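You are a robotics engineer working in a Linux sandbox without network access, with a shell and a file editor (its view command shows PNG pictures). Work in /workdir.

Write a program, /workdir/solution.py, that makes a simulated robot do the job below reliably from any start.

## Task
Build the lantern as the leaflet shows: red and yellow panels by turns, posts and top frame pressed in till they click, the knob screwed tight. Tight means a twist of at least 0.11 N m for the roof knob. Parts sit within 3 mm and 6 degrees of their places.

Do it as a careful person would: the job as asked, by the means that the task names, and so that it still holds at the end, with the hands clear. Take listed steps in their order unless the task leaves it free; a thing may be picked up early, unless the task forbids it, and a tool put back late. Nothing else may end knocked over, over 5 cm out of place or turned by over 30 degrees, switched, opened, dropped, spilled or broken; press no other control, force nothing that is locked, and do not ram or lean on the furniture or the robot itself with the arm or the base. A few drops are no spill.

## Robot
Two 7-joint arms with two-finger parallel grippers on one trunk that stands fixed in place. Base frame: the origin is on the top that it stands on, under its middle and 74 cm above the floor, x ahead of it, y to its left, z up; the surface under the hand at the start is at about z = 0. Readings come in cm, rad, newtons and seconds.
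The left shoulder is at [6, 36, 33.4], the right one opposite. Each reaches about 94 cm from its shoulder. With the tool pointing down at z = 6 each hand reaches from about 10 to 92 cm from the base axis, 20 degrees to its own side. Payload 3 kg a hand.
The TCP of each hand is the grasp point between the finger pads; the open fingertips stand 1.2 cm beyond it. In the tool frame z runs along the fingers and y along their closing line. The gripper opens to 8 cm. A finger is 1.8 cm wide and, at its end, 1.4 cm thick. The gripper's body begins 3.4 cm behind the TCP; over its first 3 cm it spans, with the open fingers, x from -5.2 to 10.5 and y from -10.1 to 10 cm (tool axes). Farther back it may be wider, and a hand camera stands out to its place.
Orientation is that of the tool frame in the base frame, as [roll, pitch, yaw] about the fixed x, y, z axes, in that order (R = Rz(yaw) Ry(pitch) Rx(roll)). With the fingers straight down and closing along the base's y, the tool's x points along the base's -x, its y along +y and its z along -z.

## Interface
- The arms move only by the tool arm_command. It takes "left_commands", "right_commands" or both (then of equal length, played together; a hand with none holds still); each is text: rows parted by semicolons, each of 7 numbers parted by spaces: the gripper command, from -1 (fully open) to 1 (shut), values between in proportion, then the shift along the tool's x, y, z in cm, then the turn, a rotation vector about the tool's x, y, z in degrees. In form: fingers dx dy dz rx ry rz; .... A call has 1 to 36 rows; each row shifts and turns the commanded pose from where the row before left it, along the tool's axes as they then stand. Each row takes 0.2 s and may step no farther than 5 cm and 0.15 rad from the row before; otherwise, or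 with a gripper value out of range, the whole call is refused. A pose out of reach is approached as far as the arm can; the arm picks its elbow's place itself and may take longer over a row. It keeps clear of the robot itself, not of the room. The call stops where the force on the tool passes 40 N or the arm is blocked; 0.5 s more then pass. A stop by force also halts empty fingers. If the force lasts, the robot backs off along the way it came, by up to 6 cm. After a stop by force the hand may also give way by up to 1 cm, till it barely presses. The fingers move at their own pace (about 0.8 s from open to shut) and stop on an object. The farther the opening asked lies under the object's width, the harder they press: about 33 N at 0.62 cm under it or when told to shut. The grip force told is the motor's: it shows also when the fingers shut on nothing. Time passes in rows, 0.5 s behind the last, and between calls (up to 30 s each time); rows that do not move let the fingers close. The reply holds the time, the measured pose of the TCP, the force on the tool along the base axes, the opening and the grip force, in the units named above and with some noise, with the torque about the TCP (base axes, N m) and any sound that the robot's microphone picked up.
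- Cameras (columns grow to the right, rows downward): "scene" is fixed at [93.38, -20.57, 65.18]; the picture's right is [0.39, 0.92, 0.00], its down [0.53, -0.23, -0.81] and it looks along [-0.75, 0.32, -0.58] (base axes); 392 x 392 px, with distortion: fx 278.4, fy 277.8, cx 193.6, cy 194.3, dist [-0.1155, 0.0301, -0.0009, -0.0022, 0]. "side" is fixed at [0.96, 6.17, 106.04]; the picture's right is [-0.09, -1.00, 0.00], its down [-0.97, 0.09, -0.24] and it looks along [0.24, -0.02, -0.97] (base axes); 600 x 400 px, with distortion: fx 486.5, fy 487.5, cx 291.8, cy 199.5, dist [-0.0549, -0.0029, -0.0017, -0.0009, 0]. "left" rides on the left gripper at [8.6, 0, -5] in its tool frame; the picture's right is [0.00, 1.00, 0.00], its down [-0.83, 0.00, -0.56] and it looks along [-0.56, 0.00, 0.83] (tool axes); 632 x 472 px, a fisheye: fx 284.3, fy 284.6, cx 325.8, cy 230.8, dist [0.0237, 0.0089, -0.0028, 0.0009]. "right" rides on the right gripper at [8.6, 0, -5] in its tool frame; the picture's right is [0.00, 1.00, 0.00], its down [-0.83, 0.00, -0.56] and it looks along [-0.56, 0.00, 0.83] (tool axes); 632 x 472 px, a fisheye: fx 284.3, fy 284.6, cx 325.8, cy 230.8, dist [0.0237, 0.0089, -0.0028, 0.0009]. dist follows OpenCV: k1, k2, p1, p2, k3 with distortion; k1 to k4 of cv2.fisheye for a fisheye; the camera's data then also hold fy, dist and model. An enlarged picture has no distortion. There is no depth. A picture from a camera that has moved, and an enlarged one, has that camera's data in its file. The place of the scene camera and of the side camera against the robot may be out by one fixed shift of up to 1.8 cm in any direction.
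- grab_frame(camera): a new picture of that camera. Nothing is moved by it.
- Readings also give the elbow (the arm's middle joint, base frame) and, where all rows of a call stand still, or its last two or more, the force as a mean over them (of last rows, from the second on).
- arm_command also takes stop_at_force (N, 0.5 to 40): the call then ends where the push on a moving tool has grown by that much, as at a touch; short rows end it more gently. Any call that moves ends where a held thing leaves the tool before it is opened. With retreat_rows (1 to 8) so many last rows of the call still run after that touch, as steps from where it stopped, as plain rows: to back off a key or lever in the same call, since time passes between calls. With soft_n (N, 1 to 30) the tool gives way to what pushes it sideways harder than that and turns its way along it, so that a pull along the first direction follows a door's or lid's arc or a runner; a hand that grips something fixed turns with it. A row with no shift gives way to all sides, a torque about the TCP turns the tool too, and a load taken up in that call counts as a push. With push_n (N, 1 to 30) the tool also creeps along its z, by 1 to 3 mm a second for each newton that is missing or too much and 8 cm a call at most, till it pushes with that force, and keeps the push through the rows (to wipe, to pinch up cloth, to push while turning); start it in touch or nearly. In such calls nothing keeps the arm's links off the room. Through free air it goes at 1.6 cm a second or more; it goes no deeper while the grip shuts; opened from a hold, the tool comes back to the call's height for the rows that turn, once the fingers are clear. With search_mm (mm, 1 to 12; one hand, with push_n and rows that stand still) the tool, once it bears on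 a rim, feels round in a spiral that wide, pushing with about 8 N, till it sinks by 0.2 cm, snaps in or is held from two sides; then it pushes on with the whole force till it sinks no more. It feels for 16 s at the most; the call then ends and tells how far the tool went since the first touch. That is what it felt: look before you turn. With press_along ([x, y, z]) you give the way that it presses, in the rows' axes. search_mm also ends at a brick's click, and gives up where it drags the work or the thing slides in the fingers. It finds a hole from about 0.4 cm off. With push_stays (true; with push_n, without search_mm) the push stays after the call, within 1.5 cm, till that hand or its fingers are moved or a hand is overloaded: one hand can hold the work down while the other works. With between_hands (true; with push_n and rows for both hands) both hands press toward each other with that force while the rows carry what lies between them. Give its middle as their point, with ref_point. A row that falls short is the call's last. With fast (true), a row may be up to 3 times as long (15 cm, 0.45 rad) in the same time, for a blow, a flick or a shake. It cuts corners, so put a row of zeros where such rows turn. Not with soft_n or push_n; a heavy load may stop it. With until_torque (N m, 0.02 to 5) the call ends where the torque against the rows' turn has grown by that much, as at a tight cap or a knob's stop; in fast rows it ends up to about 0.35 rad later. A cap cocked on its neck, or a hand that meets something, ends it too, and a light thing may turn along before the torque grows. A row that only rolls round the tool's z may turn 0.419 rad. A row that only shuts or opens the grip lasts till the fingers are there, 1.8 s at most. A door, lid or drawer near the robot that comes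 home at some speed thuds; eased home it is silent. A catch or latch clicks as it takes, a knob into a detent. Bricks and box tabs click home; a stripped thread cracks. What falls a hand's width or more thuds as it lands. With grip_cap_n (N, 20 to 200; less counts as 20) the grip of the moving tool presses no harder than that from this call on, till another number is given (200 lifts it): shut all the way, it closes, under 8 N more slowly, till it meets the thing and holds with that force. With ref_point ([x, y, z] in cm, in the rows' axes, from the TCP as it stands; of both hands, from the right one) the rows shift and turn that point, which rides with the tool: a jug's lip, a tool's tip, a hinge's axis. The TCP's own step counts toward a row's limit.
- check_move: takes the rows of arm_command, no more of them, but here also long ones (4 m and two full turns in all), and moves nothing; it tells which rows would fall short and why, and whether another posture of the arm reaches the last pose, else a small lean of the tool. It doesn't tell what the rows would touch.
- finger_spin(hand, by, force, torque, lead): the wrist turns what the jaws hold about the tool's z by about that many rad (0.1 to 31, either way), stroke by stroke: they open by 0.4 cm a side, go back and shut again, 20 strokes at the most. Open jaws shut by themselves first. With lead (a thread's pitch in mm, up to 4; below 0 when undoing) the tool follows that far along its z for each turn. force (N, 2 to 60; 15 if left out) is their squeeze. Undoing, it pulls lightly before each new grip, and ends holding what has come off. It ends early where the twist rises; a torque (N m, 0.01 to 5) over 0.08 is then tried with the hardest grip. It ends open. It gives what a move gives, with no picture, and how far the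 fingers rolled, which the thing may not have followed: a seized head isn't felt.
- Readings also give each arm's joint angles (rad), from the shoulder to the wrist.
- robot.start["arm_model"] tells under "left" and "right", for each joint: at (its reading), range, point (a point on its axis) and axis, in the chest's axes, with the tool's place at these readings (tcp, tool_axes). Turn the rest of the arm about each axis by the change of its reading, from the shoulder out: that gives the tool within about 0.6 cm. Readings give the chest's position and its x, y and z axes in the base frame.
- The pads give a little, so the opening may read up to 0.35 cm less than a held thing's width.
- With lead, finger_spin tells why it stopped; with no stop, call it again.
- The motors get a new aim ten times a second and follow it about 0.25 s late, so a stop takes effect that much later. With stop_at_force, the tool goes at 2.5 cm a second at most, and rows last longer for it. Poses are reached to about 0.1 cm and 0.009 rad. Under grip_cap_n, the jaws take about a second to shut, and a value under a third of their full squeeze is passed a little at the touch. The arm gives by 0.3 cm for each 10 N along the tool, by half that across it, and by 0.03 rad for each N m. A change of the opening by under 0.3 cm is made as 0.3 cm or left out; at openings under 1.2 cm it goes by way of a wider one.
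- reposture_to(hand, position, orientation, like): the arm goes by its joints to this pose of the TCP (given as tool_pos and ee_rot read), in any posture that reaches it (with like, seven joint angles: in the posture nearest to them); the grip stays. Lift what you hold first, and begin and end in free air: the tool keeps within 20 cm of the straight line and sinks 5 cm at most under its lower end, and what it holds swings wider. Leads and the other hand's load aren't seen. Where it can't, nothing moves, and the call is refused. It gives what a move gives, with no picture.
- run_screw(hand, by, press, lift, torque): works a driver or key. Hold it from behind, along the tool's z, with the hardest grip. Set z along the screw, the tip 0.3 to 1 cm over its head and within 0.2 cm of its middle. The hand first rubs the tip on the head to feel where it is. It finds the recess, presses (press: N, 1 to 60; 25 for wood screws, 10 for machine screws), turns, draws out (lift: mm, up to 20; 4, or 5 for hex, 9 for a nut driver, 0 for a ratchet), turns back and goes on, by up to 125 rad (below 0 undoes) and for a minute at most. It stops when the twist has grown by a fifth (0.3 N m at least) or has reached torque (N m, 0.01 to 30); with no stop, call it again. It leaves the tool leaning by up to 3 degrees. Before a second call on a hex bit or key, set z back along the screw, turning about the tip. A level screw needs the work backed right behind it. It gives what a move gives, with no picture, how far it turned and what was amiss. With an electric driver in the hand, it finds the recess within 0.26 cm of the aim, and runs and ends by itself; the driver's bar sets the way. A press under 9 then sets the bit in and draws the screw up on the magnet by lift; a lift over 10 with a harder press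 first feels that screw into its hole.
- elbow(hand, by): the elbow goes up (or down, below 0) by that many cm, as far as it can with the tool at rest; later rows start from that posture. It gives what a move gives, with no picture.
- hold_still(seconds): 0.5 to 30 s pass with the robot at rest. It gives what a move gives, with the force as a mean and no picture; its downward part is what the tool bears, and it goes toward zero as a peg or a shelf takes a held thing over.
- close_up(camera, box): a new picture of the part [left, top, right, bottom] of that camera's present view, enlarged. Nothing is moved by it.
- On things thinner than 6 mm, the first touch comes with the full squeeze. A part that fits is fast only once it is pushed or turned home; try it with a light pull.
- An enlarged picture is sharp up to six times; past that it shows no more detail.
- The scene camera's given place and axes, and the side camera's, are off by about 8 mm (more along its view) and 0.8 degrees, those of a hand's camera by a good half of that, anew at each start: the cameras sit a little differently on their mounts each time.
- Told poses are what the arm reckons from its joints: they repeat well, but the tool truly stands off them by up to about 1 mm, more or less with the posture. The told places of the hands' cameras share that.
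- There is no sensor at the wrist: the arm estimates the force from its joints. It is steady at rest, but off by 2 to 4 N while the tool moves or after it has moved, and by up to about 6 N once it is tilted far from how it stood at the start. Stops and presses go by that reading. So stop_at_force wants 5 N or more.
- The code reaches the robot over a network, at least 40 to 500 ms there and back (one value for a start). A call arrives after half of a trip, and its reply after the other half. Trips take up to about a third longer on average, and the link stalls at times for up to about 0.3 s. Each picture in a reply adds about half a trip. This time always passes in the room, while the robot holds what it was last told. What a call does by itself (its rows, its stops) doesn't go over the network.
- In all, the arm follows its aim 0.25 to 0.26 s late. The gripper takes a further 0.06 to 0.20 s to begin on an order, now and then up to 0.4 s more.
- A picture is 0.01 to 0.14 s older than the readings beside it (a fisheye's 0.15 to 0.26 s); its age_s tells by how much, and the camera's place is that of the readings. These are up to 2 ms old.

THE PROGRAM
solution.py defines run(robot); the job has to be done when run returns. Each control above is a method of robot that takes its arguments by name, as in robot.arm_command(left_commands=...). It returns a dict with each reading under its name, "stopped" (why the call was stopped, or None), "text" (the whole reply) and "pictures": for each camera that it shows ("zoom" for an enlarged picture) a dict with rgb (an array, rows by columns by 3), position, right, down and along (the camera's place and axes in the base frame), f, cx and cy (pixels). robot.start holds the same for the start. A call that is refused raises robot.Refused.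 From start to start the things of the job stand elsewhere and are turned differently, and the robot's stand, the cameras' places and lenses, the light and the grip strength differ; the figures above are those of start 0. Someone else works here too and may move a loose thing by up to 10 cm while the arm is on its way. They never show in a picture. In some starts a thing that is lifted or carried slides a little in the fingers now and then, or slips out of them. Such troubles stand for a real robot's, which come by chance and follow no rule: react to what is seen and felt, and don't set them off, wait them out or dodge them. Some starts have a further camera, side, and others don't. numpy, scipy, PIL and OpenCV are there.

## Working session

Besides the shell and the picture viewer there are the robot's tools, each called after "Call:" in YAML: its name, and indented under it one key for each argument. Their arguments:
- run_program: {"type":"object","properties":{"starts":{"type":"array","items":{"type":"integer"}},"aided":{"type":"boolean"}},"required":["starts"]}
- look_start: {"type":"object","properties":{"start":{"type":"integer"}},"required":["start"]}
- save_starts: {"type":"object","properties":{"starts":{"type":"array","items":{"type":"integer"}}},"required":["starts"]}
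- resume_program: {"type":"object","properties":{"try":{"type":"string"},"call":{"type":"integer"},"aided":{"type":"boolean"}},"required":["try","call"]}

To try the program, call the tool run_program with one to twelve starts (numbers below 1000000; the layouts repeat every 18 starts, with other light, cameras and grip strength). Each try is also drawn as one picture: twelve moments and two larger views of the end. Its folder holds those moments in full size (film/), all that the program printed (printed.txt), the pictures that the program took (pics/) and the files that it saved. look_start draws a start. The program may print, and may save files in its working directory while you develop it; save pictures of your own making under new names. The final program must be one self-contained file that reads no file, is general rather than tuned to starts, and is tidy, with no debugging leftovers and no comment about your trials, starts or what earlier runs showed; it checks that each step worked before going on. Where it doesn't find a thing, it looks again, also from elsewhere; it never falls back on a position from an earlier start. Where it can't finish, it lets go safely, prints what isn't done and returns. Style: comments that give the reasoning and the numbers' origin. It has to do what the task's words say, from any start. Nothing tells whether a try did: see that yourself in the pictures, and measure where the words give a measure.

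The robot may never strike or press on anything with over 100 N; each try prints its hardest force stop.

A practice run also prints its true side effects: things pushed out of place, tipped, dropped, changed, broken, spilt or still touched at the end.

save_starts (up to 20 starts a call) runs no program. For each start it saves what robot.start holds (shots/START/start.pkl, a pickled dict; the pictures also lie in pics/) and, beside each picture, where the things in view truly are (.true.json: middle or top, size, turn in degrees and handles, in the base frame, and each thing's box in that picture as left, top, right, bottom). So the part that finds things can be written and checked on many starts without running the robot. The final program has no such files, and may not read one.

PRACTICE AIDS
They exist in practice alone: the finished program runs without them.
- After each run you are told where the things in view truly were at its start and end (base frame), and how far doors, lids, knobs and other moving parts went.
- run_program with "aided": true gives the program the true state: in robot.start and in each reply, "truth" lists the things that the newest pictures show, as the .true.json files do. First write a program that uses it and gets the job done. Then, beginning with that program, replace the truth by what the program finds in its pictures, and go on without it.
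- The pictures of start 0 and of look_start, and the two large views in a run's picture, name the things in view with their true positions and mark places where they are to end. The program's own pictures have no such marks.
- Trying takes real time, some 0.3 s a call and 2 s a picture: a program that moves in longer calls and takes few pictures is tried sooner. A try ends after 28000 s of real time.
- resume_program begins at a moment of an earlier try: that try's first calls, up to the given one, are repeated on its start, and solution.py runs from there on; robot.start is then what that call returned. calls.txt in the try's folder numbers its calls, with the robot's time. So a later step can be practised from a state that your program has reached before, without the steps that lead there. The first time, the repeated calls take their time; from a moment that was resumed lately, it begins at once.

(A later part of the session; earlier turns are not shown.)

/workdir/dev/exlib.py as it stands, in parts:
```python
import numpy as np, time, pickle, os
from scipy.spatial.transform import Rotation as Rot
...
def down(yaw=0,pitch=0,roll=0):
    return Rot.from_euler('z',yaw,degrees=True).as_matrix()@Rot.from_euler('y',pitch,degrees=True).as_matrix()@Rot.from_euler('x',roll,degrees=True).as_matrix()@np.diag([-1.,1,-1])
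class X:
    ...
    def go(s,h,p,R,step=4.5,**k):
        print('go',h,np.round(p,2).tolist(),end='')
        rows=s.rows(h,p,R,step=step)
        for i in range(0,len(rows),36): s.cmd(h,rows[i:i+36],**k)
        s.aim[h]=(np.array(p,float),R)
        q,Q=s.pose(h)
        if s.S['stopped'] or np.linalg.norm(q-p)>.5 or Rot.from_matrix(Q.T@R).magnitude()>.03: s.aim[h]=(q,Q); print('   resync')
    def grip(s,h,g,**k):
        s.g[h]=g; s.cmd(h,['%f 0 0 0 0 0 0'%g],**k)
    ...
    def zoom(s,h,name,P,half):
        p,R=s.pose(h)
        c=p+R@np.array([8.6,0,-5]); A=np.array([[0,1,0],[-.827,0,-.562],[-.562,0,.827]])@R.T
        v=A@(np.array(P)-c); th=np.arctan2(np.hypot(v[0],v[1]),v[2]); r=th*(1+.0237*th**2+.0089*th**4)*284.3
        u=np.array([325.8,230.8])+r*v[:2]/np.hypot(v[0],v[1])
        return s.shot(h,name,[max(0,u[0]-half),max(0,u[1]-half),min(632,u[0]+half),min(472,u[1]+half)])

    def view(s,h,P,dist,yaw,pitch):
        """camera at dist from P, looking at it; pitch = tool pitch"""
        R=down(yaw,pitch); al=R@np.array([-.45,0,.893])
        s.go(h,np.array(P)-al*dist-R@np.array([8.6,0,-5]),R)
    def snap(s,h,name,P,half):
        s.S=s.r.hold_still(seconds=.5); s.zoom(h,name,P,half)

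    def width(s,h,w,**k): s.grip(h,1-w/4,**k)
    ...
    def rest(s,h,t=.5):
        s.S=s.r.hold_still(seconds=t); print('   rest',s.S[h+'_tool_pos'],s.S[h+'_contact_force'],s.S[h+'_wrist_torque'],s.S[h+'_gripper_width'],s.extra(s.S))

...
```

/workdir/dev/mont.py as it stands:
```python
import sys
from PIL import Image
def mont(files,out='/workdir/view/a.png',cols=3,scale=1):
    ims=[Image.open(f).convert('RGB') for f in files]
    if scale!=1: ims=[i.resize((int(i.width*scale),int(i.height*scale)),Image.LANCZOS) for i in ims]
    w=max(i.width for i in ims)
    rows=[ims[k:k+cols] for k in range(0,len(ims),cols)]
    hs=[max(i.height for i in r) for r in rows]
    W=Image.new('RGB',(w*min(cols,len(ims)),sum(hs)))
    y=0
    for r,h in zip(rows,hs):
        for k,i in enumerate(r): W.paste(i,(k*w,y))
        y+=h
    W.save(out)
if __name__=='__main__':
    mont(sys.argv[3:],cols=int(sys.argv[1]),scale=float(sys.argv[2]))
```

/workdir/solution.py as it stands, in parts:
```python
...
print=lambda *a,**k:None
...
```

Call:
run_program:
  starts: [27,28,29,30,31,32,33,34,35]
  aided: true

```text
start 27: the program ran to its end; ended at 59 s after 30 calls; force stops 0; side effects: none; picture: runs/009_start27/film.png
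truly, at the start (base frame, cm): lantern base middle [27.5, 5.7, 1.2], turned -88.0 degrees; candle holder middle [9.4, 20.1, 1.4], turned -74.0 degrees; battery candle middle [12.9, -0.9, 3.5], turned -32.0 degrees; fish panel middle [19.4, 40.5, 6.1], turned -90.0 degrees; blossom panel middle [28.1, 40.5, 6.1], turned -90.0 degrees; fish panel middle [23.6, 40.5, 6.1], turned -90.0 degrees; blossom panel middle [32.3, 40.5, 6.1], turned -90.0 degrees; fish panel middle [36.5, 40.5, 6.1], turned -90.0 degrees; blossom panel middle [40.4, 40.5, 6.1], turned -90.0 degrees; lantern roof middle [31.5, -17.2, 2.9], turned -90.0 degrees; lantern post middle [17.5, -31.5, 6.7], turned -90.0 degrees; lantern post middle [21.7, -31.5, 6.7], turned -90.0 degrees; lantern post middle [25.9, -31.5, 6.7], turned -90.0 degrees; lantern post middle [30.1, -31.5, 6.7], turned -90.0 degrees; lantern post middle [34.3, -31.5, 6.7], turned -90.0 degrees; lantern post middle [38.5, -31.5, 6.7], turned -90.0 degrees
truly, at the end (base frame, cm): lantern base middle [27.5, 5.7, 1.2], turned -88.0 degrees; candle holder middle [9.4, 20.1, 1.4], turned -74.0 degrees; battery candle middle [12.9, -0.9, 3.5], turned -32.0 degrees; fish panel middle [19.4, 40.5, 6.1], turned -90.0 degrees; blossom panel middle [28.1, 40.5, 6.1], turned -90.0 degrees; fish panel middle [23.6, 40.5, 6.1], turned -90.0 degrees; blossom panel middle [32.3, 40.5, 6.1], turned -90.0 degrees; fish panel middle [36.5, 40.5, 6.1], turned -90.0 degrees; blossom panel middle [40.4, 40.5, 6.1], turned -90.0 degrees; lantern roof middle [31.5, -17.2, 2.9], turned -90.0 degrees; lantern post middle [17.5, -31.5, 6.7], turned -90.0 degrees; lantern post middle [21.7, -31.5, 6.7], turned -90.0 degrees; lantern post middle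 [25.9, -31.5, 6.7], turned -90.0 degrees; lantern post middle [30.1, -31.5, 6.7], turned -90.0 degrees; lantern post middle [34.3, -31.5, 6.7], turned -90.0 degrees; lantern post middle [38.5, -31.5, 6.7], turned -90.0 degrees

start 28: the program ran to its end; ended at 47 s after 30 calls; force stops 0; side effects: none; picture: runs/009_start28/film.png
truly, at the start (base frame, cm): lantern base middle [30.5, 4.4, 1.2], turned -86.0 degrees; candle holder middle [32.1, 52.2, 1.4], turned -133.0 degrees; battery candle middle [57.4, 30.0, 3.5], turned 157.0 degrees; fish panel middle [19.4, 40.5, 6.1], turned -90.0 degrees; blossom panel middle [28.1, 40.5, 6.1], turned -90.0 degrees; fish panel middle [23.6, 40.5, 6.1], turned -90.0 degrees; blossom panel middle [32.3, 40.5, 6.1], turned -90.0 degrees; fish panel middle [36.5, 40.5, 6.1], turned -90.0 degrees; blossom panel middle [40.4, 40.5, 6.1], turned -90.0 degrees; lantern roof middle [31.5, -17.2, 2.9], turned -90.0 degrees; lantern post middle [17.5, -31.5, 6.7], turned -90.0 degrees; lantern post middle [21.7, -31.5, 6.7], turned -90.0 degrees; lantern post middle [25.9, -31.5, 6.7], turned -90.0 degrees; lantern post middle [30.1, -31.5, 6.7], turned -90.0 degrees; lantern post middle [34.3, -31.5, 6.7], turned -90.0 degrees; lantern post middle [38.5, -31.5, 6.7], turned -90.0 degrees
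truly, at the end (base frame, cm): lantern base middle [30.5, 4.4, 1.2], turned -86.0 degrees; candle holder middle [32.1, 52.2, 1.4], turned -133.0 degrees; battery candle middle [57.4, 30.0, 3.5], turned 157.0 degrees; fish panel middle [19.4, 40.5, 6.1], turned -90.0 degrees; blossom panel middle [28.1, 40.5, 6.1], turned -90.0 degrees; fish panel middle [23.6, 40.5, 6.1], turned -90.0 degrees; blossom panel middle [32.3, 40.5, 6.1], turned -90.0 degrees; fish panel middle [36.5, 40.5, 6.1], turned -90.0 degrees; blossom panel middle [40.4, 40.5, 6.1], turned -90.0 degrees; lantern roof middle [31.5, -17.2, 2.9], turned -90.0 degrees; lantern post middle [17.5, -31.5, 6.7], turned -90.0 degrees; lantern post middle [21.7, -31.5, 6.7], turned -90.0 degrees; lantern post middle [25.9, -31.5, 6.7], turned -90.0 degrees; lantern post middle [30.1, -31.5, 6.7], turned -90.0 degrees; lantern post middle [34.3, -31.5, 6.7], turned -90.0 degrees; lantern post middle [38.5, -31.5, 6.7], turned -90.0 degrees

start 29: the program ran to its end; ended at 45 s after 30 calls; force stops 0; side effects: none; picture: runs/009_start29/film.png
truly, at the start (base frame, cm): lantern base middle [36.5, 5.5, 1.2], turned -87.0 degrees; candle holder middle [20.2, 13.4, 1.4], turned 142.0 degrees; battery candle middle [18.7, 40.3, 3.5], turned 101.0 degrees; fish panel middle [29.4, 40.5, 6.1], turned -90.0 degrees; blossom panel middle [38.0, 40.5, 6.1], turned -90.0 degrees; fish panel middle [33.6, 40.5, 6.1], turned -90.0 degrees; blossom panel middle [42.2, 40.5, 6.1], turned -90.0 degrees; fish panel middle [46.4, 40.5, 6.1], turned -90.0 degrees; blossom panel middle [50.4, 40.5, 6.1], turned -90.0 degrees; lantern roof middle [40.9, -15.8, 2.9], turned 6.0 degrees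; lantern post middle [27.5, -31.5, 6.7], turned -90.0 degrees; lantern post middle [31.7, -31.5, 6.7], turned -90.0 degrees; lantern post middle [35.9, -31.5, 6.7], turned -90.0 degrees; lantern post middle [40.1, -31.5, 6.7], turned -90.0 degrees; lantern post middle [44.3, -31.5, 6.7], turned -90.0 degrees; lantern post middle [48.5, -31.5, 6.7], turned -90.0 degrees
truly, at the end (base frame, cm): lantern base middle [36.5, 5.5, 1.2], turned -87.0 degrees; candle holder middle [20.2, 13.4, 1.4], turned 142.0 degrees; battery candle middle [18.7, 40.3, 3.5], turned 101.0 degrees; fish panel middle [29.4, 40.5, 6.1], turned -90.0 degrees; blossom panel middle [38.0, 40.5, 6.1], turned -90.0 degrees; fish panel middle [33.6, 40.5, 6.1], turned -90.0 degrees; blossom panel middle [42.2, 40.5, 6.1], turned -90.0 degrees; fish panel middle [46.4, 40.5, 6.1], turned -90.0 degrees; blossom panel middle [50.4, 40.5, 6.1], turned -90.0 degrees; lantern roof middle [40.9, -15.8, 2.9], turned 6.0 degrees; lantern post middle [27.5, -31.5, 6.7], turned -90.0 degrees; lantern post middle [31.7, -31.5, 6.7], turned -90.0 degrees; lantern post middle [35.9, -31.5, 6.7], turned -90.0 degrees; lantern post middle [40.1, -31.5, 6.7], turned -90.0 degrees; lantern post middle [44.3, -31.5, 6.7], turned -90.0 degrees; lantern post middle [48.5, -31.5, 6.7], turned -90.0 degrees

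start 30: the program ran to its end; ended at 50 s after 30 calls; force stops 0; side effects: none; picture: runs/009_start30/film.png
truly, at the start (base frame, cm): lantern base middle [32.5, -0.9, 1.2], turned -87.0 degrees; candle holder middle [5.0, 8.2, 1.4], turned -172.0 degrees; battery candle middle [20.5, 5.9, 3.5], turned -101.0 degrees; fish panel middle [23.8, 37.8, 6.1], turned -95.0 degrees; blossom panel middle [32.4, 37.0, 6.1], turned -95.0 degrees; fish panel middle [28.0, 37.4, 6.1], turned -95.0 degrees; blossom panel middle [36.6, 36.6, 6.1], turned -95.0 degrees; fish panel middle [40.8, 36.3, 6.1], turned -95.0 degrees; blossom panel middle [44.7, 35.9, 6.1], turned -95.0 degrees; lantern roof middle [36.5, -22.2, 2.9], turned -90.0 degrees; lantern post middle [22.5, -36.5, 6.7], turned -90.0 degrees; lantern post middle [26.7, -36.5, 6.7], turned -90.0 degrees; lantern post middle [30.9, -36.5, 6.7], turned -90.0 degrees; lantern post middle [35.1, -36.5, 6.7], turned -90.0 degrees; lantern post middle [39.3, -36.5, 6.7], turned -90.0 degrees; lantern post middle [43.5, -36.5, 6.7], turned -90.0 degrees
truly, at the end (base frame, cm): lantern base middle [32.5, -0.9, 1.2], turned -87.0 degrees; candle holder middle [5.0, 8.2, 1.4], turned -172.0 degrees; battery candle middle [20.5, 5.9, 3.5], turned -101.0 degrees; fish panel middle [23.8, 37.8, 6.1], turned -95.0 degrees; blossom panel middle [32.4, 37.0, 6.1], turned -95.0 degrees; fish panel middle [28.0, 37.4, 6.1], turned -95.0 degrees; blossom panel middle [36.6, 36.6, 6.1], turned -95.0 degrees; fish panel middle [40.8, 36.3, 6.1], turned -95.0 degrees; blossom panel middle [44.7, 35.9, 6.1], turned -95.0 degrees; lantern roof middle [36.5, -22.2, 2.9], turned -90.0 degrees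; lantern post middle [22.5, -36.5, 6.7], turned -90.0 degrees; lantern post middle [26.7, -36.5, 6.7], turned -90.0 degrees; lantern post middle [30.9, -36.5, 6.7], turned -90.0 degrees; lantern post middle [35.1, -36.5, 6.7], turned -90.0 degrees; lantern post middle [39.3, -36.5, 6.7], turned -90.0 degrees; lantern post middle [43.5, -36.5, 6.7], turned -90.0 degrees

start 31: the program ran to its end; ended at 53 s after 30 calls; force stops 0; side effects: none; picture: runs/009_start31/film.png
truly, at the start (base frame, cm): lantern base middle [39.4, -6.1, 1.2], turned -89.0 degrees; candle holder middle [18.2, 17.8, 1.4], turned -63.0 degrees; battery candle middle [20.0, -1.0, 3.5], turned -52.0 degrees; fish panel middle [29.4, 30.5, 6.1], turned -90.0 degrees; blossom panel middle [38.0, 30.5, 6.1], turned -90.0 degrees; fish panel middle [33.6, 30.5, 6.1], turned -90.0 degrees; blossom panel middle [42.2, 30.5, 6.1], turned -90.0 degrees; fish panel middle [46.4, 30.5, 6.1], turned -90.0 degrees; blossom panel middle [50.4, 30.5, 6.1], turned -90.0 degrees; lantern roof middle [41.5, -27.2, 2.9], turned -90.0 degrees; lantern post middle [27.5, -41.5, 6.7], turned -90.0 degrees; lantern post middle [31.7, -41.5, 6.7], turned -90.0 degrees; lantern post middle [35.9, -41.5, 6.7], turned -90.0 degrees; lantern post middle [40.1, -41.5, 6.7], turned -90.0 degrees; lantern post middle [44.3, -41.5, 6.7], turned -90.0 degrees; lantern post middle [48.5, -41.5, 6.7], turned -90.0 degrees
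truly, at the end (base frame, cm): lantern base middle [39.4, -6.1, 1.2], turned -89.0 degrees; candle holder middle [18.2, 17.8, 1.4], turned -63.0 degrees; battery candle middle [20.0, -1.0, 3.5], turned -52.0 degrees; fish panel middle [29.4, 30.5, 6.1], turned -90.0 degrees; blossom panel middle [38.0, 30.5, 6.1], turned -90.0 degrees; fish panel middle [33.6, 30.5, 6.1], turned -90.0 degrees; blossom panel middle [42.2, 30.5, 6.1], turned -90.0 degrees; fish panel middle [46.4, 30.5, 6.1], turned -90.0 degrees; blossom panel middle [50.4, 30.5, 6.1], turned -90.0 degrees; lantern roof middle [41.5, -27.2, 2.9], turned -90.0 degrees; lantern post middle [27.5, -41.5, 6.7], turned -90.0 degrees; lantern post middle [31.7, -41.5, 6.7], turned -90.0 degrees; lantern post middle [35.9, -41.5, 6.7], turned -90.0 degrees; lantern post middle [40.1, -41.5, 6.7], turned -90.0 degrees; lantern post middle [44.3, -41.5, 6.7], turned -90.0 degrees; lantern post middle [48.5, -41.5, 6.7], turned -90.0 degrees

start 32: the program ran to its end; ended at 45 s after 30 calls; force stops 0; side effects: none; picture: runs/009_start32/film.png
truly, at the start (base frame, cm): lantern base middle [35.4, -10.0, 1.2], turned -98.0 degrees; candle holder middle [57.1, 15.3, 1.4], turned 140.0 degrees; fish panel middle [24.4, 25.5, 6.1], turned -90.0 degrees; blossom panel middle [33.0, 25.5, 6.1], turned -90.0 degrees; fish panel middle [28.6, 25.5, 6.1], turned -90.0 degrees; blossom panel middle [37.2, 25.5, 6.1], turned -90.0 degrees; fish panel middle [41.4, 25.5, 6.1], turned -90.0 degrees; blossom panel middle [45.4, 25.5, 6.1], turned -90.0 degrees; lantern roof middle [29.4, -32.8, 2.9], turned -165.0 degrees; lantern post middle [22.5, -46.5, 6.7], turned -90.0 degrees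; lantern post middle [26.7, -46.5, 6.7], turned -90.0 degrees; lantern post middle [30.9, -46.5, 6.7], turned -90.0 degrees; lantern post middle [35.1, -46.5, 6.7], turned -90.0 degrees; lantern post middle [39.3, -46.5, 6.7], turned -90.0 degrees; lantern post middle [43.5, -46.5, 6.7], turned -90.0 degrees; top frame middle [39.8, 11.1, 4.0], turned -90.0 degrees
truly, at the end (base frame, cm): lantern base middle [35.4, -10.0, 1.2], turned -98.0 degrees; candle holder middle [57.1, 15.3, 1.4], turned 140.0 degrees; battery candle middle [12.1, 8.0, 3.5], turned 154.0 degrees; fish panel middle [24.4, 25.5, 6.1], turned -90.0 degrees; blossom panel middle [33.0, 25.5, 6.1], turned -90.0 degrees; fish panel middle [28.6, 25.5, 6.1], turned -90.0 degrees; blossom panel middle [37.2, 25.5, 6.1], turned -90.0 degrees; fish panel middle [41.4, 25.5, 6.1], turned -90.0 degrees; blossom panel middle [45.4, 25.5, 6.1], turned -90.0 degrees; lantern roof middle [29.4, -32.8, 2.9], turned -165.0 degrees; lantern post middle [22.5, -46.5, 6.7], turned -90.0 degrees; lantern post middle [26.7, -46.5, 6.7], turned -90.0 degrees; lantern post middle [30.9, -46.5, 6.7], turned -90.0 degrees; lantern post middle [35.1, -46.5, 6.7], turned -90.0 degrees; lantern post middle [39.3, -46.5, 6.7], turned -90.0 degrees; lantern post middle [43.5, -46.5, 6.7], turned -90.0 degrees

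start 33: the program ran to its end; ended at 49 s after 30 calls; force stops 0; side effects: none; picture: runs/009_start33/film.png
truly, at the start (base frame, cm): lantern base middle [36.5, -4.7, 1.2], turned -98.0 degrees; candle holder middle [30.0, 17.2, 2.0], turned 47.0 degrees; battery candle middle [14.5, -0.6, 3.5], turned 73.0 degrees; fish panel middle [29.4, 30.5, 6.1], turned -90.0 degrees; blossom panel middle [38.0, 30.5, 6.1], turned -90.0 degrees; fish panel middle [33.6, 30.5, 6.1], turned -90.0 degrees; blossom panel middle [42.2, 30.5, 6.1], turned -90.0 degrees; fish panel middle [46.4, 30.5, 6.1], turned -90.0 degrees; blossom panel middle [50.4, 30.5, 6.1], turned -90.0 degrees; lantern roof middle [31.5, -28.8, 3.4], turned -166.0 degrees; lantern post middle [27.5, -41.5, 6.7], turned -90.0 degrees; lantern post middle [31.7, -41.5, 6.7], turned -90.0 degrees; lantern post middle [35.9, -41.5, 6.7], turned -90.0 degrees; lantern post middle [40.1, -41.5, 6.7], turned -90.0 degrees; lantern post middle [44.3, -41.5, 6.7], turned -90.0 degrees; lantern post middle [48.5, -41.5, 6.7], turned -90.0 degrees
truly, at the end (base frame, cm): lantern base middle [36.5, -4.7, 1.2], turned -98.0 degrees; candle holder middle [30.0, 17.2, 2.0], turned 47.0 degrees; battery candle middle [14.5, -0.6, 3.5], turned 73.0 degrees; fish panel middle [29.4, 30.5, 6.1], turned -90.0 degrees; blossom panel middle [38.0, 30.5, 6.1], turned -90.0 degrees; fish panel middle [33.6, 30.5, 6.1], turned -90.0 degrees; blossom panel middle [42.2, 30.5, 6.1], turned -90.0 degrees; fish panel middle [46.4, 30.5, 6.1], turned -90.0 degrees; blossom panel middle [50.4, 30.5, 6.1], turned -90.0 degrees; lantern roof middle [31.5, -28.8, 3.4], turned -166.0 degrees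; lantern post middle [27.5, -41.5, 6.7], turned -90.0 degrees; lantern post middle [31.7, -41.5, 6.7], turned -90.0 degrees; lantern post middle [35.9, -41.5, 6.7], turned -90.0 degrees; lantern post middle [40.1, -41.5, 6.7], turned -90.0 degrees; lantern post middle [44.3, -41.5, 6.7], turned -90.0 degrees; lantern post middle [48.5, -41.5, 6.7], turned -90.0 degrees

start 34: the program ran to its end; ended at 54 s after 30 calls; force stops 0; side effects: none; picture: runs/009_start34/film.png
truly, at the start (base frame, cm): lantern base middle [39.0, 0.0, 1.2], turned -90.0 degrees; candle holder middle [25.4, -2.7, 1.4], turned -48.0 degrees; battery candle middle [14.7, 24.1, 3.5], turned 100.0 degrees; fish panel middle [26.7, 35.2, 6.1], turned -88.0 degrees; blossom panel middle [35.3, 35.5, 6.1], turned -88.0 degrees; fish panel middle [30.9, 35.3, 6.1], turned -88.0 degrees; blossom panel middle [39.5, 35.6, 6.1], turned -88.0 degrees; fish panel middle [43.7, 35.7, 6.1], turned -88.0 degrees; blossom panel middle [47.7, 35.8, 6.1], turned -88.0 degrees; lantern roof middle [42.0, -21.1, 2.9], turned -91.0 degrees; lantern post middle [27.8, -35.2, 6.7], turned -91.0 degrees; lantern post middle [32.0, -35.2, 6.7], turned -91.0 degrees; lantern post middle [36.2, -35.3, 6.7], turned -91.0 degrees; lantern post middle [40.4, -35.4, 6.7], turned -91.0 degrees; lantern post middle [44.6, -35.5, 6.7], turned -91.0 degrees; lantern post middle [48.8, -35.5, 6.7], turned -91.0 degrees
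truly, at the end (base frame, cm): lantern base middle [39.0, 0.0, 1.2], turned -90.0 degrees; candle holder middle [25.4, -2.7, 1.4], turned -48.0 degrees; battery candle middle [14.7, 24.1, 3.5], turned 100.0 degrees; fish panel middle [26.7, 35.2, 6.1], turned -88.0 degrees; blossom panel middle [35.3, 35.5, 6.1], turned -88.0 degrees; fish panel middle [30.9, 35.3, 6.1], turned -88.0 degrees; blossom panel middle [39.5, 35.6, 6.1], turned -88.0 degrees; fish panel middle [43.7, 35.7, 6.1], turned -88.0 degrees; blossom panel middle [47.7, 35.8, 6.1], turned -88.0 degrees; lantern roof middle [42.0, -21.1, 2.9], turned -91.0 degrees; lantern post middle [27.8, -35.2, 6.7], turned -91.0 degrees; lantern post middle [32.0, -35.2, 6.7], turned -91.0 degrees; lantern post middle [36.2, -35.3, 6.7], turned -91.0 degrees; lantern post middle [40.4, -35.4, 6.7], turned -91.0 degrees; lantern post middle [44.6, -35.5, 6.7], turned -91.0 degrees; lantern post middle [48.8, -35.5, 6.7], turned -91.0 degrees

start 35: the program ran to its end; ended at 54 s after 30 calls; force stops 0; side effects: none; picture: runs/009_start35/film.png
truly, at the start (base frame, cm): lantern base middle [27.8, -5.6, 1.2], turned -84.0 degrees; candle holder middle [42.5, 37.6, 1.4], turned -62.0 degrees; battery candle middle [0.2, 11.6, 3.5], turned -55.0 degrees; fish panel middle [19.4, 30.4, 6.1], turned -89.0 degrees; blossom panel middle [27.5, 30.4, 6.1], turned -89.0 degrees; fish panel middle [23.6, 30.4, 6.1], turned -89.0 degrees; blossom panel middle [31.7, 30.5, 6.1], turned -89.0 degrees; fish panel middle [35.9, 30.5, 6.1], turned -89.0 degrees; blossom panel middle [40.4, 30.6, 6.1], turned -89.0 degrees; lantern roof middle [31.1, -26.2, 2.9], turned 95.0 degrees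; lantern post middle [17.5, -41.5, 6.7], turned -90.0 degrees; lantern post middle [21.7, -41.5, 6.7], turned -90.0 degrees; lantern post middle [25.9, -41.5, 6.7], turned -90.0 degrees; lantern post middle [30.1, -41.5, 6.7], turned -90.0 degrees; lantern post middle [34.3, -41.5, 6.7], turned -90.0 degrees; lantern post middle [38.5, -41.5, 6.7], turned -90.0 degrees
truly, at the end (base frame, cm): lantern base middle [27.8, -5.6, 1.2], turned -84.0 degrees; candle holder middle [42.5, 37.6, 1.4], turned -62.0 degrees; battery candle middle [0.2, 11.6, 3.5], turned -55.0 degrees; fish panel middle [19.4, 30.4, 6.1], turned -89.0 degrees; blossom panel middle [27.5, 30.4, 6.1], turned -89.0 degrees; fish panel middle [23.6, 30.4, 6.1], turned -89.0 degrees; blossom panel middle [31.7, 30.5, 6.1], turned -89.0 degrees; fish panel middle [35.9, 30.5, 6.1], turned -89.0 degrees; blossom panel middle [40.4, 30.6, 6.1], turned -89.0 degrees; lantern roof middle [31.1, -26.2, 2.9], turned 95.0 degrees; lantern post middle [17.5, -41.5, 6.7], turned -90.0 degrees; lantern post middle [21.7, -41.5, 6.7], turned -90.0 degrees; lantern post middle [25.9, -41.5, 6.7], turned -90.0 degrees; lantern post middle [30.1, -41.5, 6.7], turned -90.0 degrees; lantern post middle [34.3, -41.5, 6.7], turned -90.0 degrees; lantern post middle [38.5, -41.5, 6.7], turned -90.0 degrees
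```

```bash
cd /workdir; cat dev/m6.py dev/m7.py dev/m8.py | cut -c1-220; python3 dev/m7.py | tail -5; python3 dev/m4.py | grep -E "^16"
```

```text
import sys; sys.path.insert(0,'/workdir/dev')
from m5 import *
GOLD=np.array([-.5,-.5,1]); RED=np.array([-1,1,0.])
def solid(prof,o,axis,c,W,n=20):
    R=frame_of(axis); P,T,O,v=lathe(prof,(c.c-o)@R,n)
    return P@R.T+o,T@R.T,O@R.T,v[:,None]*W
def circle(o,r,W,n=24,axis=(0,0,1)):
    R=frame_of(axis); g=np.linspace(0,2*np.pi,n,endpoint=False); N=np.stack([np.cos(g),np.sin(g),0*g],1)
    return o+r*N@R.T,np.cross([0,0,1],N)@R.T,N@R.T,np.tile(W,(n,1))
def cat(*a): return tuple(np.vstack([x[i] for x in a]) for i in range(4))
def tri(cams,uvs):
    A=0;b=0
    for c,u in zip(cams,uvs):
        d=c.ray(np.array(u,float)); Pm=np.eye(3)-np.outer(d,d); A=A+Pm; b=b+Pm@c.c
    return np.linalg.solve(A,b)
if __name__=='__main__':
    ims=[]
    def keep(): ims.append(cv2.imread('/workdir/view/a.png')[...,::-1])
    k0=np.array([26,-25.2,1.9,np.radians(86),.9,1.3,.3,1.65,.5,2.35,.75,2.8,.65,3.25,3.85,0])
    def kn(q,c):
        prof=[(q[4],0),(q[5],q[6]),(q[5],q[7]),(q[8],q[9]),(q[10],q[11]),(q[12],q[13]),(.01,q[14])]
        return solid(prof,q[:3],[np.cos(q[3]),np.sin(q[3]),q[15]],c,GOLD)
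    q=fit([L('004_start16/knob0'),L('004_start16/knob1')],kn,k0,[20,10,6,4],show=1,prior=lambda q:(q-k0)[4:15]*8); print('knob',q); keep()
    q=fit([L('004_start16/holder0'),L('004_start16/holder1')],lambda q,c:solid([(q[3],0),(q[3],q[4])],q[:3],[0,0,1],c,GOLD,40),[25.3,-2.7,0,2.25,2.8],[20,10,6,4]); print('holder',q)
    def hub(q,c): return cat(circle(q[:3],q[3],[1,-1,0.]),circle(q[:3],q[4],[.5,.5,0]))
    q=fit([L('004_start16/roof0'),L('004_start16/roof2')],hub,[41.9,-21.1,5.2,1.6,.4],[20,10,6,4]); print('hub',q)
    h=q
    q=fit([L('004_start16/roof1'),L('004_start16/roof3')],lambda q,c:circle(q[:3],q[3],[-1,0,1.],60),[41.9,-21.1,.8,8.5],[20,10,6,4]); print('rim',q)
    def post(q,c): return cat(solid([(.6,1.1),(.6,q[3]),(q[4],q[3]+1e-3),(q[4],q[5]),(q[6],q[7])],q[:3],[0,0,1],c,np.array([0,0,1.])))
    q=fit([L('004_start16/post0'),L('004_start16/post1')],lambda q,c:post([q[0],q[1],.6,*q[2:]],c),[48.75,-35.5,11.2,.3,11.8,.15,12.1],[10,6,4],prior=lambda q:(q[2:]-[11.2,.3,11.8,.15,12.1])*5); print('post',q)
    f=[L('004_start16/frame0'),L('004_start16/frame2')]
    xs=np.arange(-9,9,.025)
    ims.append(grid(f[0].plane([42.7,23.3,1.6],[1,0,0],[0,1,0],xs,-xs),xs,-xs,1,1.2)); ims.append(side(L('004_start16/roof2'),h,2.5,2,6,res=.007))
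    save(hs([cv2.resize(ims[0],None,fx=.5,fy=.5)]+ims[1:]))
import sys; sys.path.insert(0,'/workdir/dev')
from m6 import *
f=[L('004_start16/frame0'),L('004_start16/frame2')]
def hexa(o,a,R,W,span,n=7):
    out=[]
    for k in range(6):
        b=a+k*np.pi/3+np.pi/6; m=np.array([np.cos(b),np.sin(b),0]); t=np.array([-m[1],m[0],0]); s=np.linspace(-span,span,n)[:,None]
        out.append((o+m*R*.866025+t*s,t+0*s,m+0*s,np.tile(W,(n,1))))
    return cat(*out)
def fr(q,c):
    o=q[:3]; a=q[3]
    parts=[circle(o+q[4]*np.array([np.cos(a+k*np.pi/3),np.sin(a+k*np.pi/3),0]),q[5],[.4,.4,.2],12) for k in range(6)]
    for R,W,sg,sp in((q[6],[-1,0,1.],1,3),(q[7],[1,0,-1.],-1,1.5)):
        P,T,O,Wt=hexa(o,a,R,W,sp); parts.append((P,T,O,Wt*((((P-c.c)*O).sum(1)*sg)>0)[:,None]))
    return cat(*parts)
q=fit(f,fr,[42.6,21.2,1.7,np.radians(92),6,.35,7.6,5],[15,10,6,4]); print(q)
a=L('004_start16/frame2')
save(hs([side(f[0],q,2.5,1,10,res=.012),side(a,q,2.5,1,10,res=.012),side(L('004_start16/candle0'),[14.7,24.1],2.5,-1,8,res=.012)]))
import sys; sys.path.insert(0,'/workdir/dev')
from m5 import *
a=load('/workdir/runs/007_start4/h0.pkl'); b=load('/workdir/runs/007_start4/h1.pkl')
xs=np.arange(-14,14,.04); zs=np.arange(30,-3,-.04)
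save(hs([grid(c.plane(c.S['right_tool_pos'],[1,0,0],[0,0,1],xs,zs),xs,zs,2,1.1) for c in (a,b)]))
n 223 med 0.156 inl 0.99
[42.629 21.23   1.747  1.606  6.023  0.348  7.635  4.999]
16r [ 0.274 -0.241  1.079 -0.005 -0.002  0.008 38.918 -0.015 -1.574  2.478  5.983  0.407  0.177  0.049  7.846]
16l [ 0.221  0.077  0.01   0.     0.002  0.    39.126 -0.055 -1.564  2.27   6.009  0.403  0.173  0.018  7.916]
```

```bash
cd /workdir; python3 - <<'E'
s=open('dev/exlib.py').read()
s=s.replace("import numpy as np, time, pickle, os","import numpy as np, time, pickle, os, builtins\n_log=open('log.txt','w')\ndef print(*a,**k): builtins.print(*a,**k,file=_log,flush=True)",1)
open('dev/exlib2.py','w').write(s)
E
cat dev/exlib2.py > solution.py; cat >> solution.py <<'E'
def run(robot):
    x=X(robot)
    for h,sg in (('right',1),('left',-1)):
        p,R=x.aim[h]
        x.go(h,[p[0],p[1],37],R); x.go(h,[45,-sg*48,38],down(0))
    h='right'; B=np.array([38.95,-.02]); R=down(0)
    posts=[(27.8,-35.2),(32,-35.25),(36.2,-35.3),(40.4,-35.4),(44.6,-35.45),(48.8,-35.5)]
    for k,P in enumerate(posts[::-1]):
        R=down(0 if k<5 else 0)
        x.width(h,3); x.go(h,[*P,26],R); x.go(h,[*P,10.6],R); x.grip(h,1); x.go(h,[*P,26],R)
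        a=np.radians([90,30,150,-30,-150,-90][k]); T=B+6*np.array([np.cos(a),np.sin(a)])
        x.go(h,[*T,26],R); x.go(h,[*T,13.2],R); x.rest(h)
        x.go(h,[*T,10.6],R,stop_at_force=20); x.rest(h)
        x.width(h,3); x.go(h,[*T,26],R)
    x.go(h,[45,-48,38],down(0))
    h='left'; B=np.array([39.05,-.03])
    pan=[(47.7,35.8),(43.7,35.7),(39.5,35.6),(35.3,35.5),(30.9,35.3)]
    for k,P in enumerate(pan):
        R=down(-88)
        x.width(h,2); x.go(h,[*P,26],R); x.go(h,[*P,10.0],R); x.grip(h,1); x.go(h,[*P,26],R)
        n=[0,60,120,-120,180][k]; a=np.radians(n); T=B+5.196*np.array([np.cos(a),np.sin(a)])
        R=down([-90,-30,30,-30,-90][k])
        x.go(h,[*T,26],R); x.go(h,[*T,12.6],R); x.rest(h); x.zoom(h,'pan%d'%k,[*T,2.4],60)
        x.go(h,[*T,9.5],R,stop_at_force=8); x.rest(h)
        x.width(h,2); x.go(h,[*T,26],R)
    x.view(h,[*B,9],25,-90,-20); x.snap(h,'built',[*B,8],110)
E
```

```text
(no output)
```

Call:
run_program:
  starts: [16]
  aided: true

```text
start 16: the program ran to its end; ended at 215 s after 145 calls; force stops 0; side effects: none; picture: runs/010_start16/film.png
truly, at the start (base frame, cm): lantern base middle [39.0, 0.0, 1.2], turned -90.0 degrees; candle holder middle [25.4, -2.7, 1.4], turned -48.0 degrees; battery candle middle [14.7, 24.1, 3.5], turned 100.0 degrees; fish panel middle [26.7, 35.2, 6.1], turned -88.0 degrees; blossom panel middle [35.3, 35.5, 6.1], turned -88.0 degrees; fish panel middle [30.9, 35.3, 6.1], turned -88.0 degrees; blossom panel middle [39.5, 35.6, 6.1], turned -88.0 degrees; fish panel middle [43.7, 35.7, 6.1], turned -88.0 degrees; blossom panel middle [47.7, 35.8, 6.1], turned -88.0 degrees; lantern roof middle [42.0, -21.1, 2.9], turned -91.0 degrees; lantern post middle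 [27.8, -35.2, 6.7], turned -91.0 degrees; lantern post middle [32.0, -35.2, 6.7], turned -91.0 degrees; lantern post middle [36.2, -35.3, 6.7], turned -91.0 degrees; lantern post middle [40.4, -35.4, 6.7], turned -91.0 degrees; lantern post middle [44.6, -35.5, 6.7], turned -91.0 degrees; lantern post middle [48.8, -35.5, 6.7], turned -91.0 degrees
truly, at the end (base frame, cm): lantern base middle [39.0, 0.0, 1.2], turned -90.0 degrees; candle holder middle [25.4, -2.7, 1.4], turned -48.0 degrees; battery candle middle [14.7, 24.1, 3.5], turned 100.0 degrees; fish panel middle [26.8, 35.2, 6.1], turned -88.0 degrees; blossom panel middle [36.5, -4.4, 6.7], turned -30.0 degrees; fish panel middle [31.2, 35.3, 6.1], turned -88.0 degrees; blossom panel middle [36.2, 4.7, 6.7], turned 30.0 degrees; fish panel middle [41.7, 4.6, 6.7], turned -30.0 degrees; blossom panel middle [43.8, -0.1, 6.7], turned -90.0 degrees; lantern roof middle [42.0, -21.1, 2.9], turned -91.0 degrees; lantern post middle [27.8, -35.2, 6.7], turned -91.0 degrees; lantern post middle [32.0, -35.2, 6.7], turned -91.0 degrees; lantern post middle [44.2, -3.0, 7.3], turned -91.0 degrees; lantern post middle [33.8, 3.0, 7.3], turned -91.0 degrees; lantern post middle [44.2, 3.0, 7.3], turned -91.0 degrees; lantern post middle [39.0, 6.0, 7.3], turned -91.0 degrees
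```

```bash
cd /workdir/runs/010_start16; sed -n 5,16p log.txt | cut -c1-230; grep -n "snap\|heard\|touch" log.txt | cut -c1-330 | tail -12; grep rest log.txt | cut -c1-130 | tail -10;  cd ../..; python3 dev/mont.py 3 .7 runs/010_start16/{pan0,pan1,pan2,pan3,pan4,built}.png
```

```text
   [44.98, -47.98, 38.07] [-3.141, 0.0, -3.142] F [1.4, 1.5, -0.6] w 2.98 0.0 None 9.5 []
go right [48.8, -35.5, 26.0]   [48.76, -35.49, 26.03] [-3.138, -0.002, -3.141] F [0.7, -0.4, 0.0] w 2.98 0.2 None 10.9 []
go right [48.8, -35.5, 10.6]   [48.74, -35.46, 10.65] [-3.141, -0.002, -3.141] F [1.5, 0.8, 0.7] w 2.98 0.1 None 12.3 []
   [48.76, -35.54, 10.63] [-3.141, -0.002, -3.141] F [1.5, 0.8, -0.3] w 1.17 31.5 None 13.6 []
go right [48.8, -35.5, 26.0]   [48.76, -35.52, 26.14] [-3.141, 0.0, -3.141] F [0.9, 1.8, -1.1] w 1.17 30.6 None 15.0 []
go right [38.95, 5.98, 26.0]   [38.91, 6.0, 26.06] [-3.141, -0.002, -3.141] F [2.6, 0.7, -0.8] w 1.17 30.7 None 17.7 []
go right [38.95, 5.98, 13.2]   [38.94, 6.02, 13.29] [3.14, 0.0, -3.14] F [1.8, 0.2, -0.8] w 1.17 30.9 None 18.9 []
   rest [38.96, 5.99, 13.28] [1.8, 0.1, -0.9] [-0.13, 0.23, 0.05] 1.17 []
go right [38.95, 5.98, 10.6]   [39.03, 6.15, 11.32] [-3.14, 0.0, -3.14] F [0.4, -0.2, 14.9] w 1.17 31.5 None 21.6 []
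   resync
   rest [39.04, 6.08, 11.25] [0.0, -0.8, 12.7] [-0.28, 0.07, 0.1] 1.17 ['heard: snap']
   [39.02, 6.04, 11.24] [3.138, 0.003, -3.14] F [2.1, 1.5, -0.4] w 2.98 0.0 None 24.6 []
15:   rest [39.04, 6.08, 11.25] [0.0, -0.8, 12.7] [-0.28, 0.07, 0.1] 1.17 ['heard: snap']
27:go right [44.15, 2.98, 10.6]   [44.21, 3.07, 11.26] [3.142, 0.003, -3.141] F [1.4, 2.3, -0.3] w 1.17 31.1 stopped in row 1 (right hand): the force on the tool changed by as much as was asked; the commanded pose now lies on the row's line, as far along as the tool got 41.7 ['heard: snap', "stopped in row 1 (right hand): the fo
40:go right [33.75, 2.98, 10.6]   [33.69, 3.02, 11.33] [-3.142, 0.0, -3.142] F [-1.6, -3.2, 16.6] w 1.17 30.7 None 59.1 ['heard: snap']
54:go right [44.15, -3.02, 10.6]   [44.21, -2.94, 11.25] [-3.14, 0.002, 3.137] F [-3.6, -2.3, 16.0] w 1.17 31.1 None 77.0 ['heard: snap']
   rest [44.31, -0.02, 12.6] [-0.4, -0.8, 1.1] [0.07, 0.01, 0.2] 0.26 []
   rest [44.33, -0.04, 10.59] [-0.1, 0.1, 1.7] [0.06, 0.07, 0.13] 0.26 []
   rest [41.61, 4.5, 12.57] [-0.1, 1.6, 1.4] [-0.2, 0.17, 0.04] 0.26 []
   rest [41.67, 4.51, 10.59] [1.1, 0.0, 0.8] [0.04, 0.1, 0.15] 0.26 []
   rest [36.42, 4.48, 12.53] [0.3, 0.5, 0.4] [0.07, 0.19, -0.13] 0.26 []
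   rest [36.4, 4.46, 10.5] [0.1, -0.7, 1.3] [0.28, 0.18, 0.13] 0.26 []
   rest [36.46, -4.53, 12.63] [-0.1, 1.0, 1.1] [-0.04, 0.26, 0.29] 0.26 []
   rest [36.45, -4.52, 10.58] [0.8, -0.1, 2.4] [0.2, 0.24, 0.29] 0.26 []
   rest [33.84, -0.03, 12.52] [0.5, 1.1, 0.2] [0.07, 0.17, 0.04] 0.0 []
   rest [33.82, -0.09, 9.48] [1.1, 1.2, 1.6] [-0.09, 0.47, -0.02] 0.0 []
```

View /workdir/view/a.png

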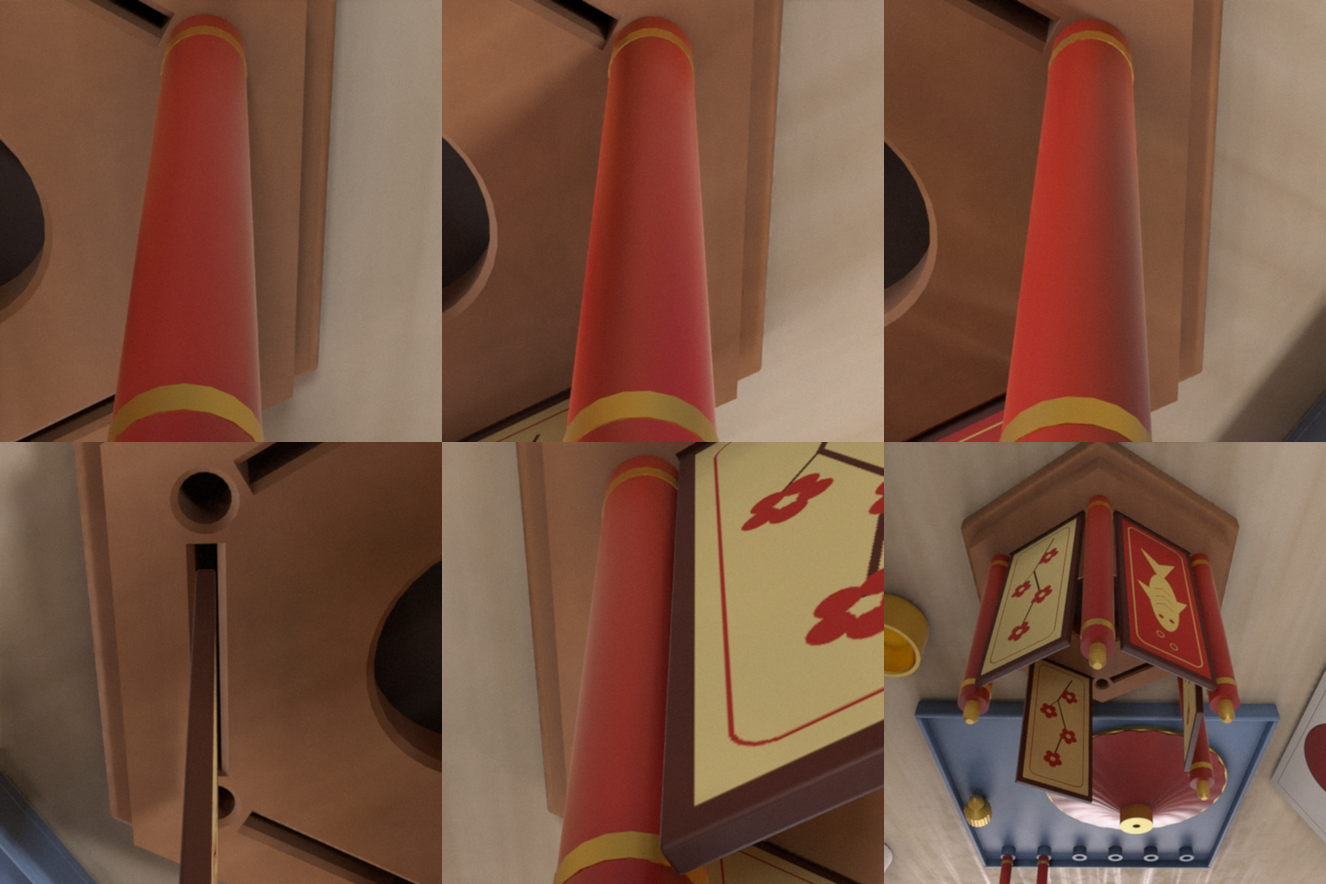

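```bash
cd /workdir/runs/010_start16; grep -n "go right \[32\|go right \[27.8\|go left \[30.9" -A1 log.txt | cut -c1-330; grep -n "go left \[44.25, -0.03, 9.5" log.txt | cut -c1-250; tail -5 calls.txt | cut -c1-150; grep -n "right_commands" calls.txt | wc -l
```

```text
61:go right [32.0, -35.25, 26.0]   [32.21, -35.23, 26.0] [3.138, 0.002, -3.136] F [1.1, 3.2, -0.4] w 2.98 0.2 None 84.2 []
62:go right [32.0, -35.25, 10.6]   [32.29, -35.23, 18.78] [3.136, -0.004, -3.135] F [1.3, 1.2, 0.5] w 2.98 0.0 None 85.8 ["right hand out of reach, approached as far as the arm can: row 2 (row 2: the arm would meet the robot's body; short by 0.5 cm and 0.0 rad)"]
63-   resync
--
65:go right [32.0, -35.25, 26.0]   [31.89, -35.21, 26.09] [-3.138, 0.005, 3.14] F [1.4, 0.4, -1.1] w 0.0 23.8 None 88.1 []
66-go right [33.75, -3.02, 26.0]   [33.7, -2.94, 25.83] [-3.133, 0.0, 3.138] F [1.9, 1.0, -0.6] w 0.0 24.8 None 90.2 []
--
74:go right [27.8, -35.2, 26.0]   [27.97, -33.99, 25.95] [3.142, 0.003, -3.142] F [2.8, 1.7, -0.4] w 3.01 0.0 None 101.2 ["right hand out of reach, approached as far as the arm can: row 8 (row 8: the arm would meet the robot's body; short by 1.2 cm and 0.0 rad)"]
75-   resync
76:go right [27.8, -35.2, 10.6]   [27.99, -33.98, 25.95] [-3.137, 0.0, 3.141] F [2.6, 1.7, -0.5] w 3.01 0.0 None 102.0 ["right hand out of reach, approached as far as the arm can: row 1 (row 1: the arm would meet the robot's body; short by 3.9 cm and 0.0 rad)"]
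77-   resync
--
79:go right [27.8, -35.2, 26.0]   [27.99, -33.98, 25.95] [-3.137, 0.0, 3.141] F [2.7, 1.7, -0.5] w 0.0 24.3 None 104.0 ["right hand out of reach, approached as far as the arm can: row 1 (row 1: the arm would meet the robot's body; short by 1.2 cm and 0.0 rad)"]
80-   resync
--
142:go left [30.9, 35.3, 26.0]   [30.68, 35.27, 25.88] [-3.133, 0.007, 1.611] F [-0.1, -0.3, 0.4] w 1.95 0.0 None 196.6 []
143:go left [30.9, 35.3, 10.0]   [30.8, 35.3, 21.21] [-3.14, 0.002, 1.608] F [0.3, -0.6, -0.5] w 1.95 0.1 None 197.8 ["left hand out of reach, approached as far as the arm can: row 2 (row 2: the arm would meet the robot's body; short by 3.2 cm and 0.0 rad)"]
144-   resync
--
146:go left [30.9, 35.3, 26.0]   [30.8, 35.19, 25.99] [-3.14, 0.0, 1.609] F [0.7, -0.4, -1.5] w 0.0 24.5 None 200.2 []
147-go left [33.85, -0.03, 26.0]   [33.93, 0.07, 25.89] [3.142, 0.0, 1.574] F [-0.9, 0.1, 0.0] w 0.0 24.1 None 203.1 []
97:go left [44.25, -0.03, 9.5]   [44.33, -0.04, 10.59] [3.14, 0.0, 1.569] F [-0.1, 0.0, 2.1] w 0.26 30.2 stopped in row 1 (left hand): the force on the tool changed by as much as was asked; the commanded pose now lies on the row's line, as far along 
141 211.4 s arm_command
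142 212.8 s arm_command
143 214.0 s arm_command
144 215.1 s hold_still
145 215.2 s close_up
0
```

```bash
cd /workdir; cat dev/exlib2.py > solution.py; cat >> solution.py <<'E'
def run(robot):
    x=X(robot)
    h='left'; p,R=x.aim[h]; x.go(h,[p[0],p[1],32],R); x.go(h,[45,48,38],down(0))
    h='right'; B=np.array([38.98,.03]); R=down(180)
    x.go(h,[42,-38,30],down(90)); 
    for P,a in (((32,-35.25),-150),((27.8,-35.2),-90)):
        R=down(180,20)
        x.width(h,3); x.go(h,[*P,26],R); x.go(h,[*P,11],R); x.grip(h,1); x.go(h,[*P,26],R)
        a=np.radians(a); T=B+6*np.array([np.cos(a),np.sin(a)])
        R=down(120,20)
        x.go(h,[*T,26],R); x.go(h,[*T,13.6],R); x.rest(h)
        x.go(h,[*T,10.8],R,stop_at_force=20); x.rest(h)
        x.width(h,3); x.go(h,[*T,26],R)
    x.go(h,[42,-30,30],down(90))
    h='left'; F=[42.66,21.23]
    x.width(h,5); x.go(h,[*F,20],down(0)); x.go(h,[*F,4.25],down(0)); x.grip(h,1); x.go(h,[*F,30],down(0)); x.rest(h)
    x.zoom(h,'fin',[*F,27],220)
    x.go(h,[40,8,34],down(-90,-35)); x.rest(h)
    x.go('right',[42,-30,30],down(90)); x.go('right',[40,-13,28],down(90,-60)); x.snap('right','under',[40,9,32],110)
E
```

```text
(no output)
```

Call:
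resume_program:
  try: "runs/010_start16"
  call: 144
  aided: true

```text
start 16: the program ran to its end; ended at 278 s after 41 calls; force stops 0; side effects: ln frame is still touched; picture: runs/011_start16/film.png
truly, at the start (base frame, cm): lantern base middle [39.0, 0.0, 1.2], turned -90.0 degrees; candle holder middle [25.4, -2.7, 1.4], turned -48.0 degrees; battery candle middle [14.7, 24.1, 3.5], turned 100.0 degrees; fish panel middle [26.7, 35.2, 6.1], turned -88.0 degrees; blossom panel middle [35.3, 35.5, 6.1], turned -88.0 degrees; fish panel middle [30.9, 35.3, 6.1], turned -88.0 degrees; blossom panel middle [39.5, 35.6, 6.1], turned -88.0 degrees; fish panel middle [43.7, 35.7, 6.1], turned -88.0 degrees; blossom panel middle [47.7, 35.8, 6.1], turned -88.0 degrees; lantern roof middle [42.0, -21.1, 2.9], turned -91.0 degrees; lantern post middle [27.8, -35.2, 6.7], turned -91.0 degrees; lantern post middle [32.0, -35.2, 6.7], turned -91.0 degrees; lantern post middle [36.2, -35.3, 6.7], turned -91.0 degrees; lantern post middle [40.4, -35.4, 6.7], turned -91.0 degrees; lantern post middle [44.6, -35.5, 6.7], turned -91.0 degrees; lantern post middle [48.8, -35.5, 6.7], turned -91.0 degrees
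truly, at the end (base frame, cm): lantern base middle [39.0, 0.0, 1.2], turned -90.0 degrees; candle holder middle [25.4, -2.7, 1.4], turned -48.0 degrees; battery candle middle [14.7, 24.1, 3.5], turned 100.0 degrees; fish panel middle [26.8, 35.2, 6.1], turned -88.0 degrees; blossom panel middle [36.6, -4.2, 6.7], turned -30.0 degrees; fish panel middle [31.2, 35.3, 6.1], turned -88.0 degrees; blossom panel middle [36.1, 4.7, 6.7], turned 30.0 degrees; fish panel middle [41.7, 4.6, 6.7], turned -30.0 degrees; blossom panel middle [43.8, -0.1, 6.7], turned -90.0 degrees; lantern roof middle [42.0, -21.1, 2.9], turned -91.0 degrees; lantern post middle [27.8, -35.2, 6.7], turned -91.0 degrees; lantern post middle [32.0, -35.2, 6.7], turned -91.0 degrees; lantern post middle [44.2, -3.0, 7.3], turned -91.0 degrees; lantern post middle [33.8, 3.0, 7.3], turned -91.0 degrees; lantern post middle [44.2, 3.0, 7.3], turned -91.0 degrees; lantern post middle [39.0, 6.0, 7.3], turned -91.0 degrees
```

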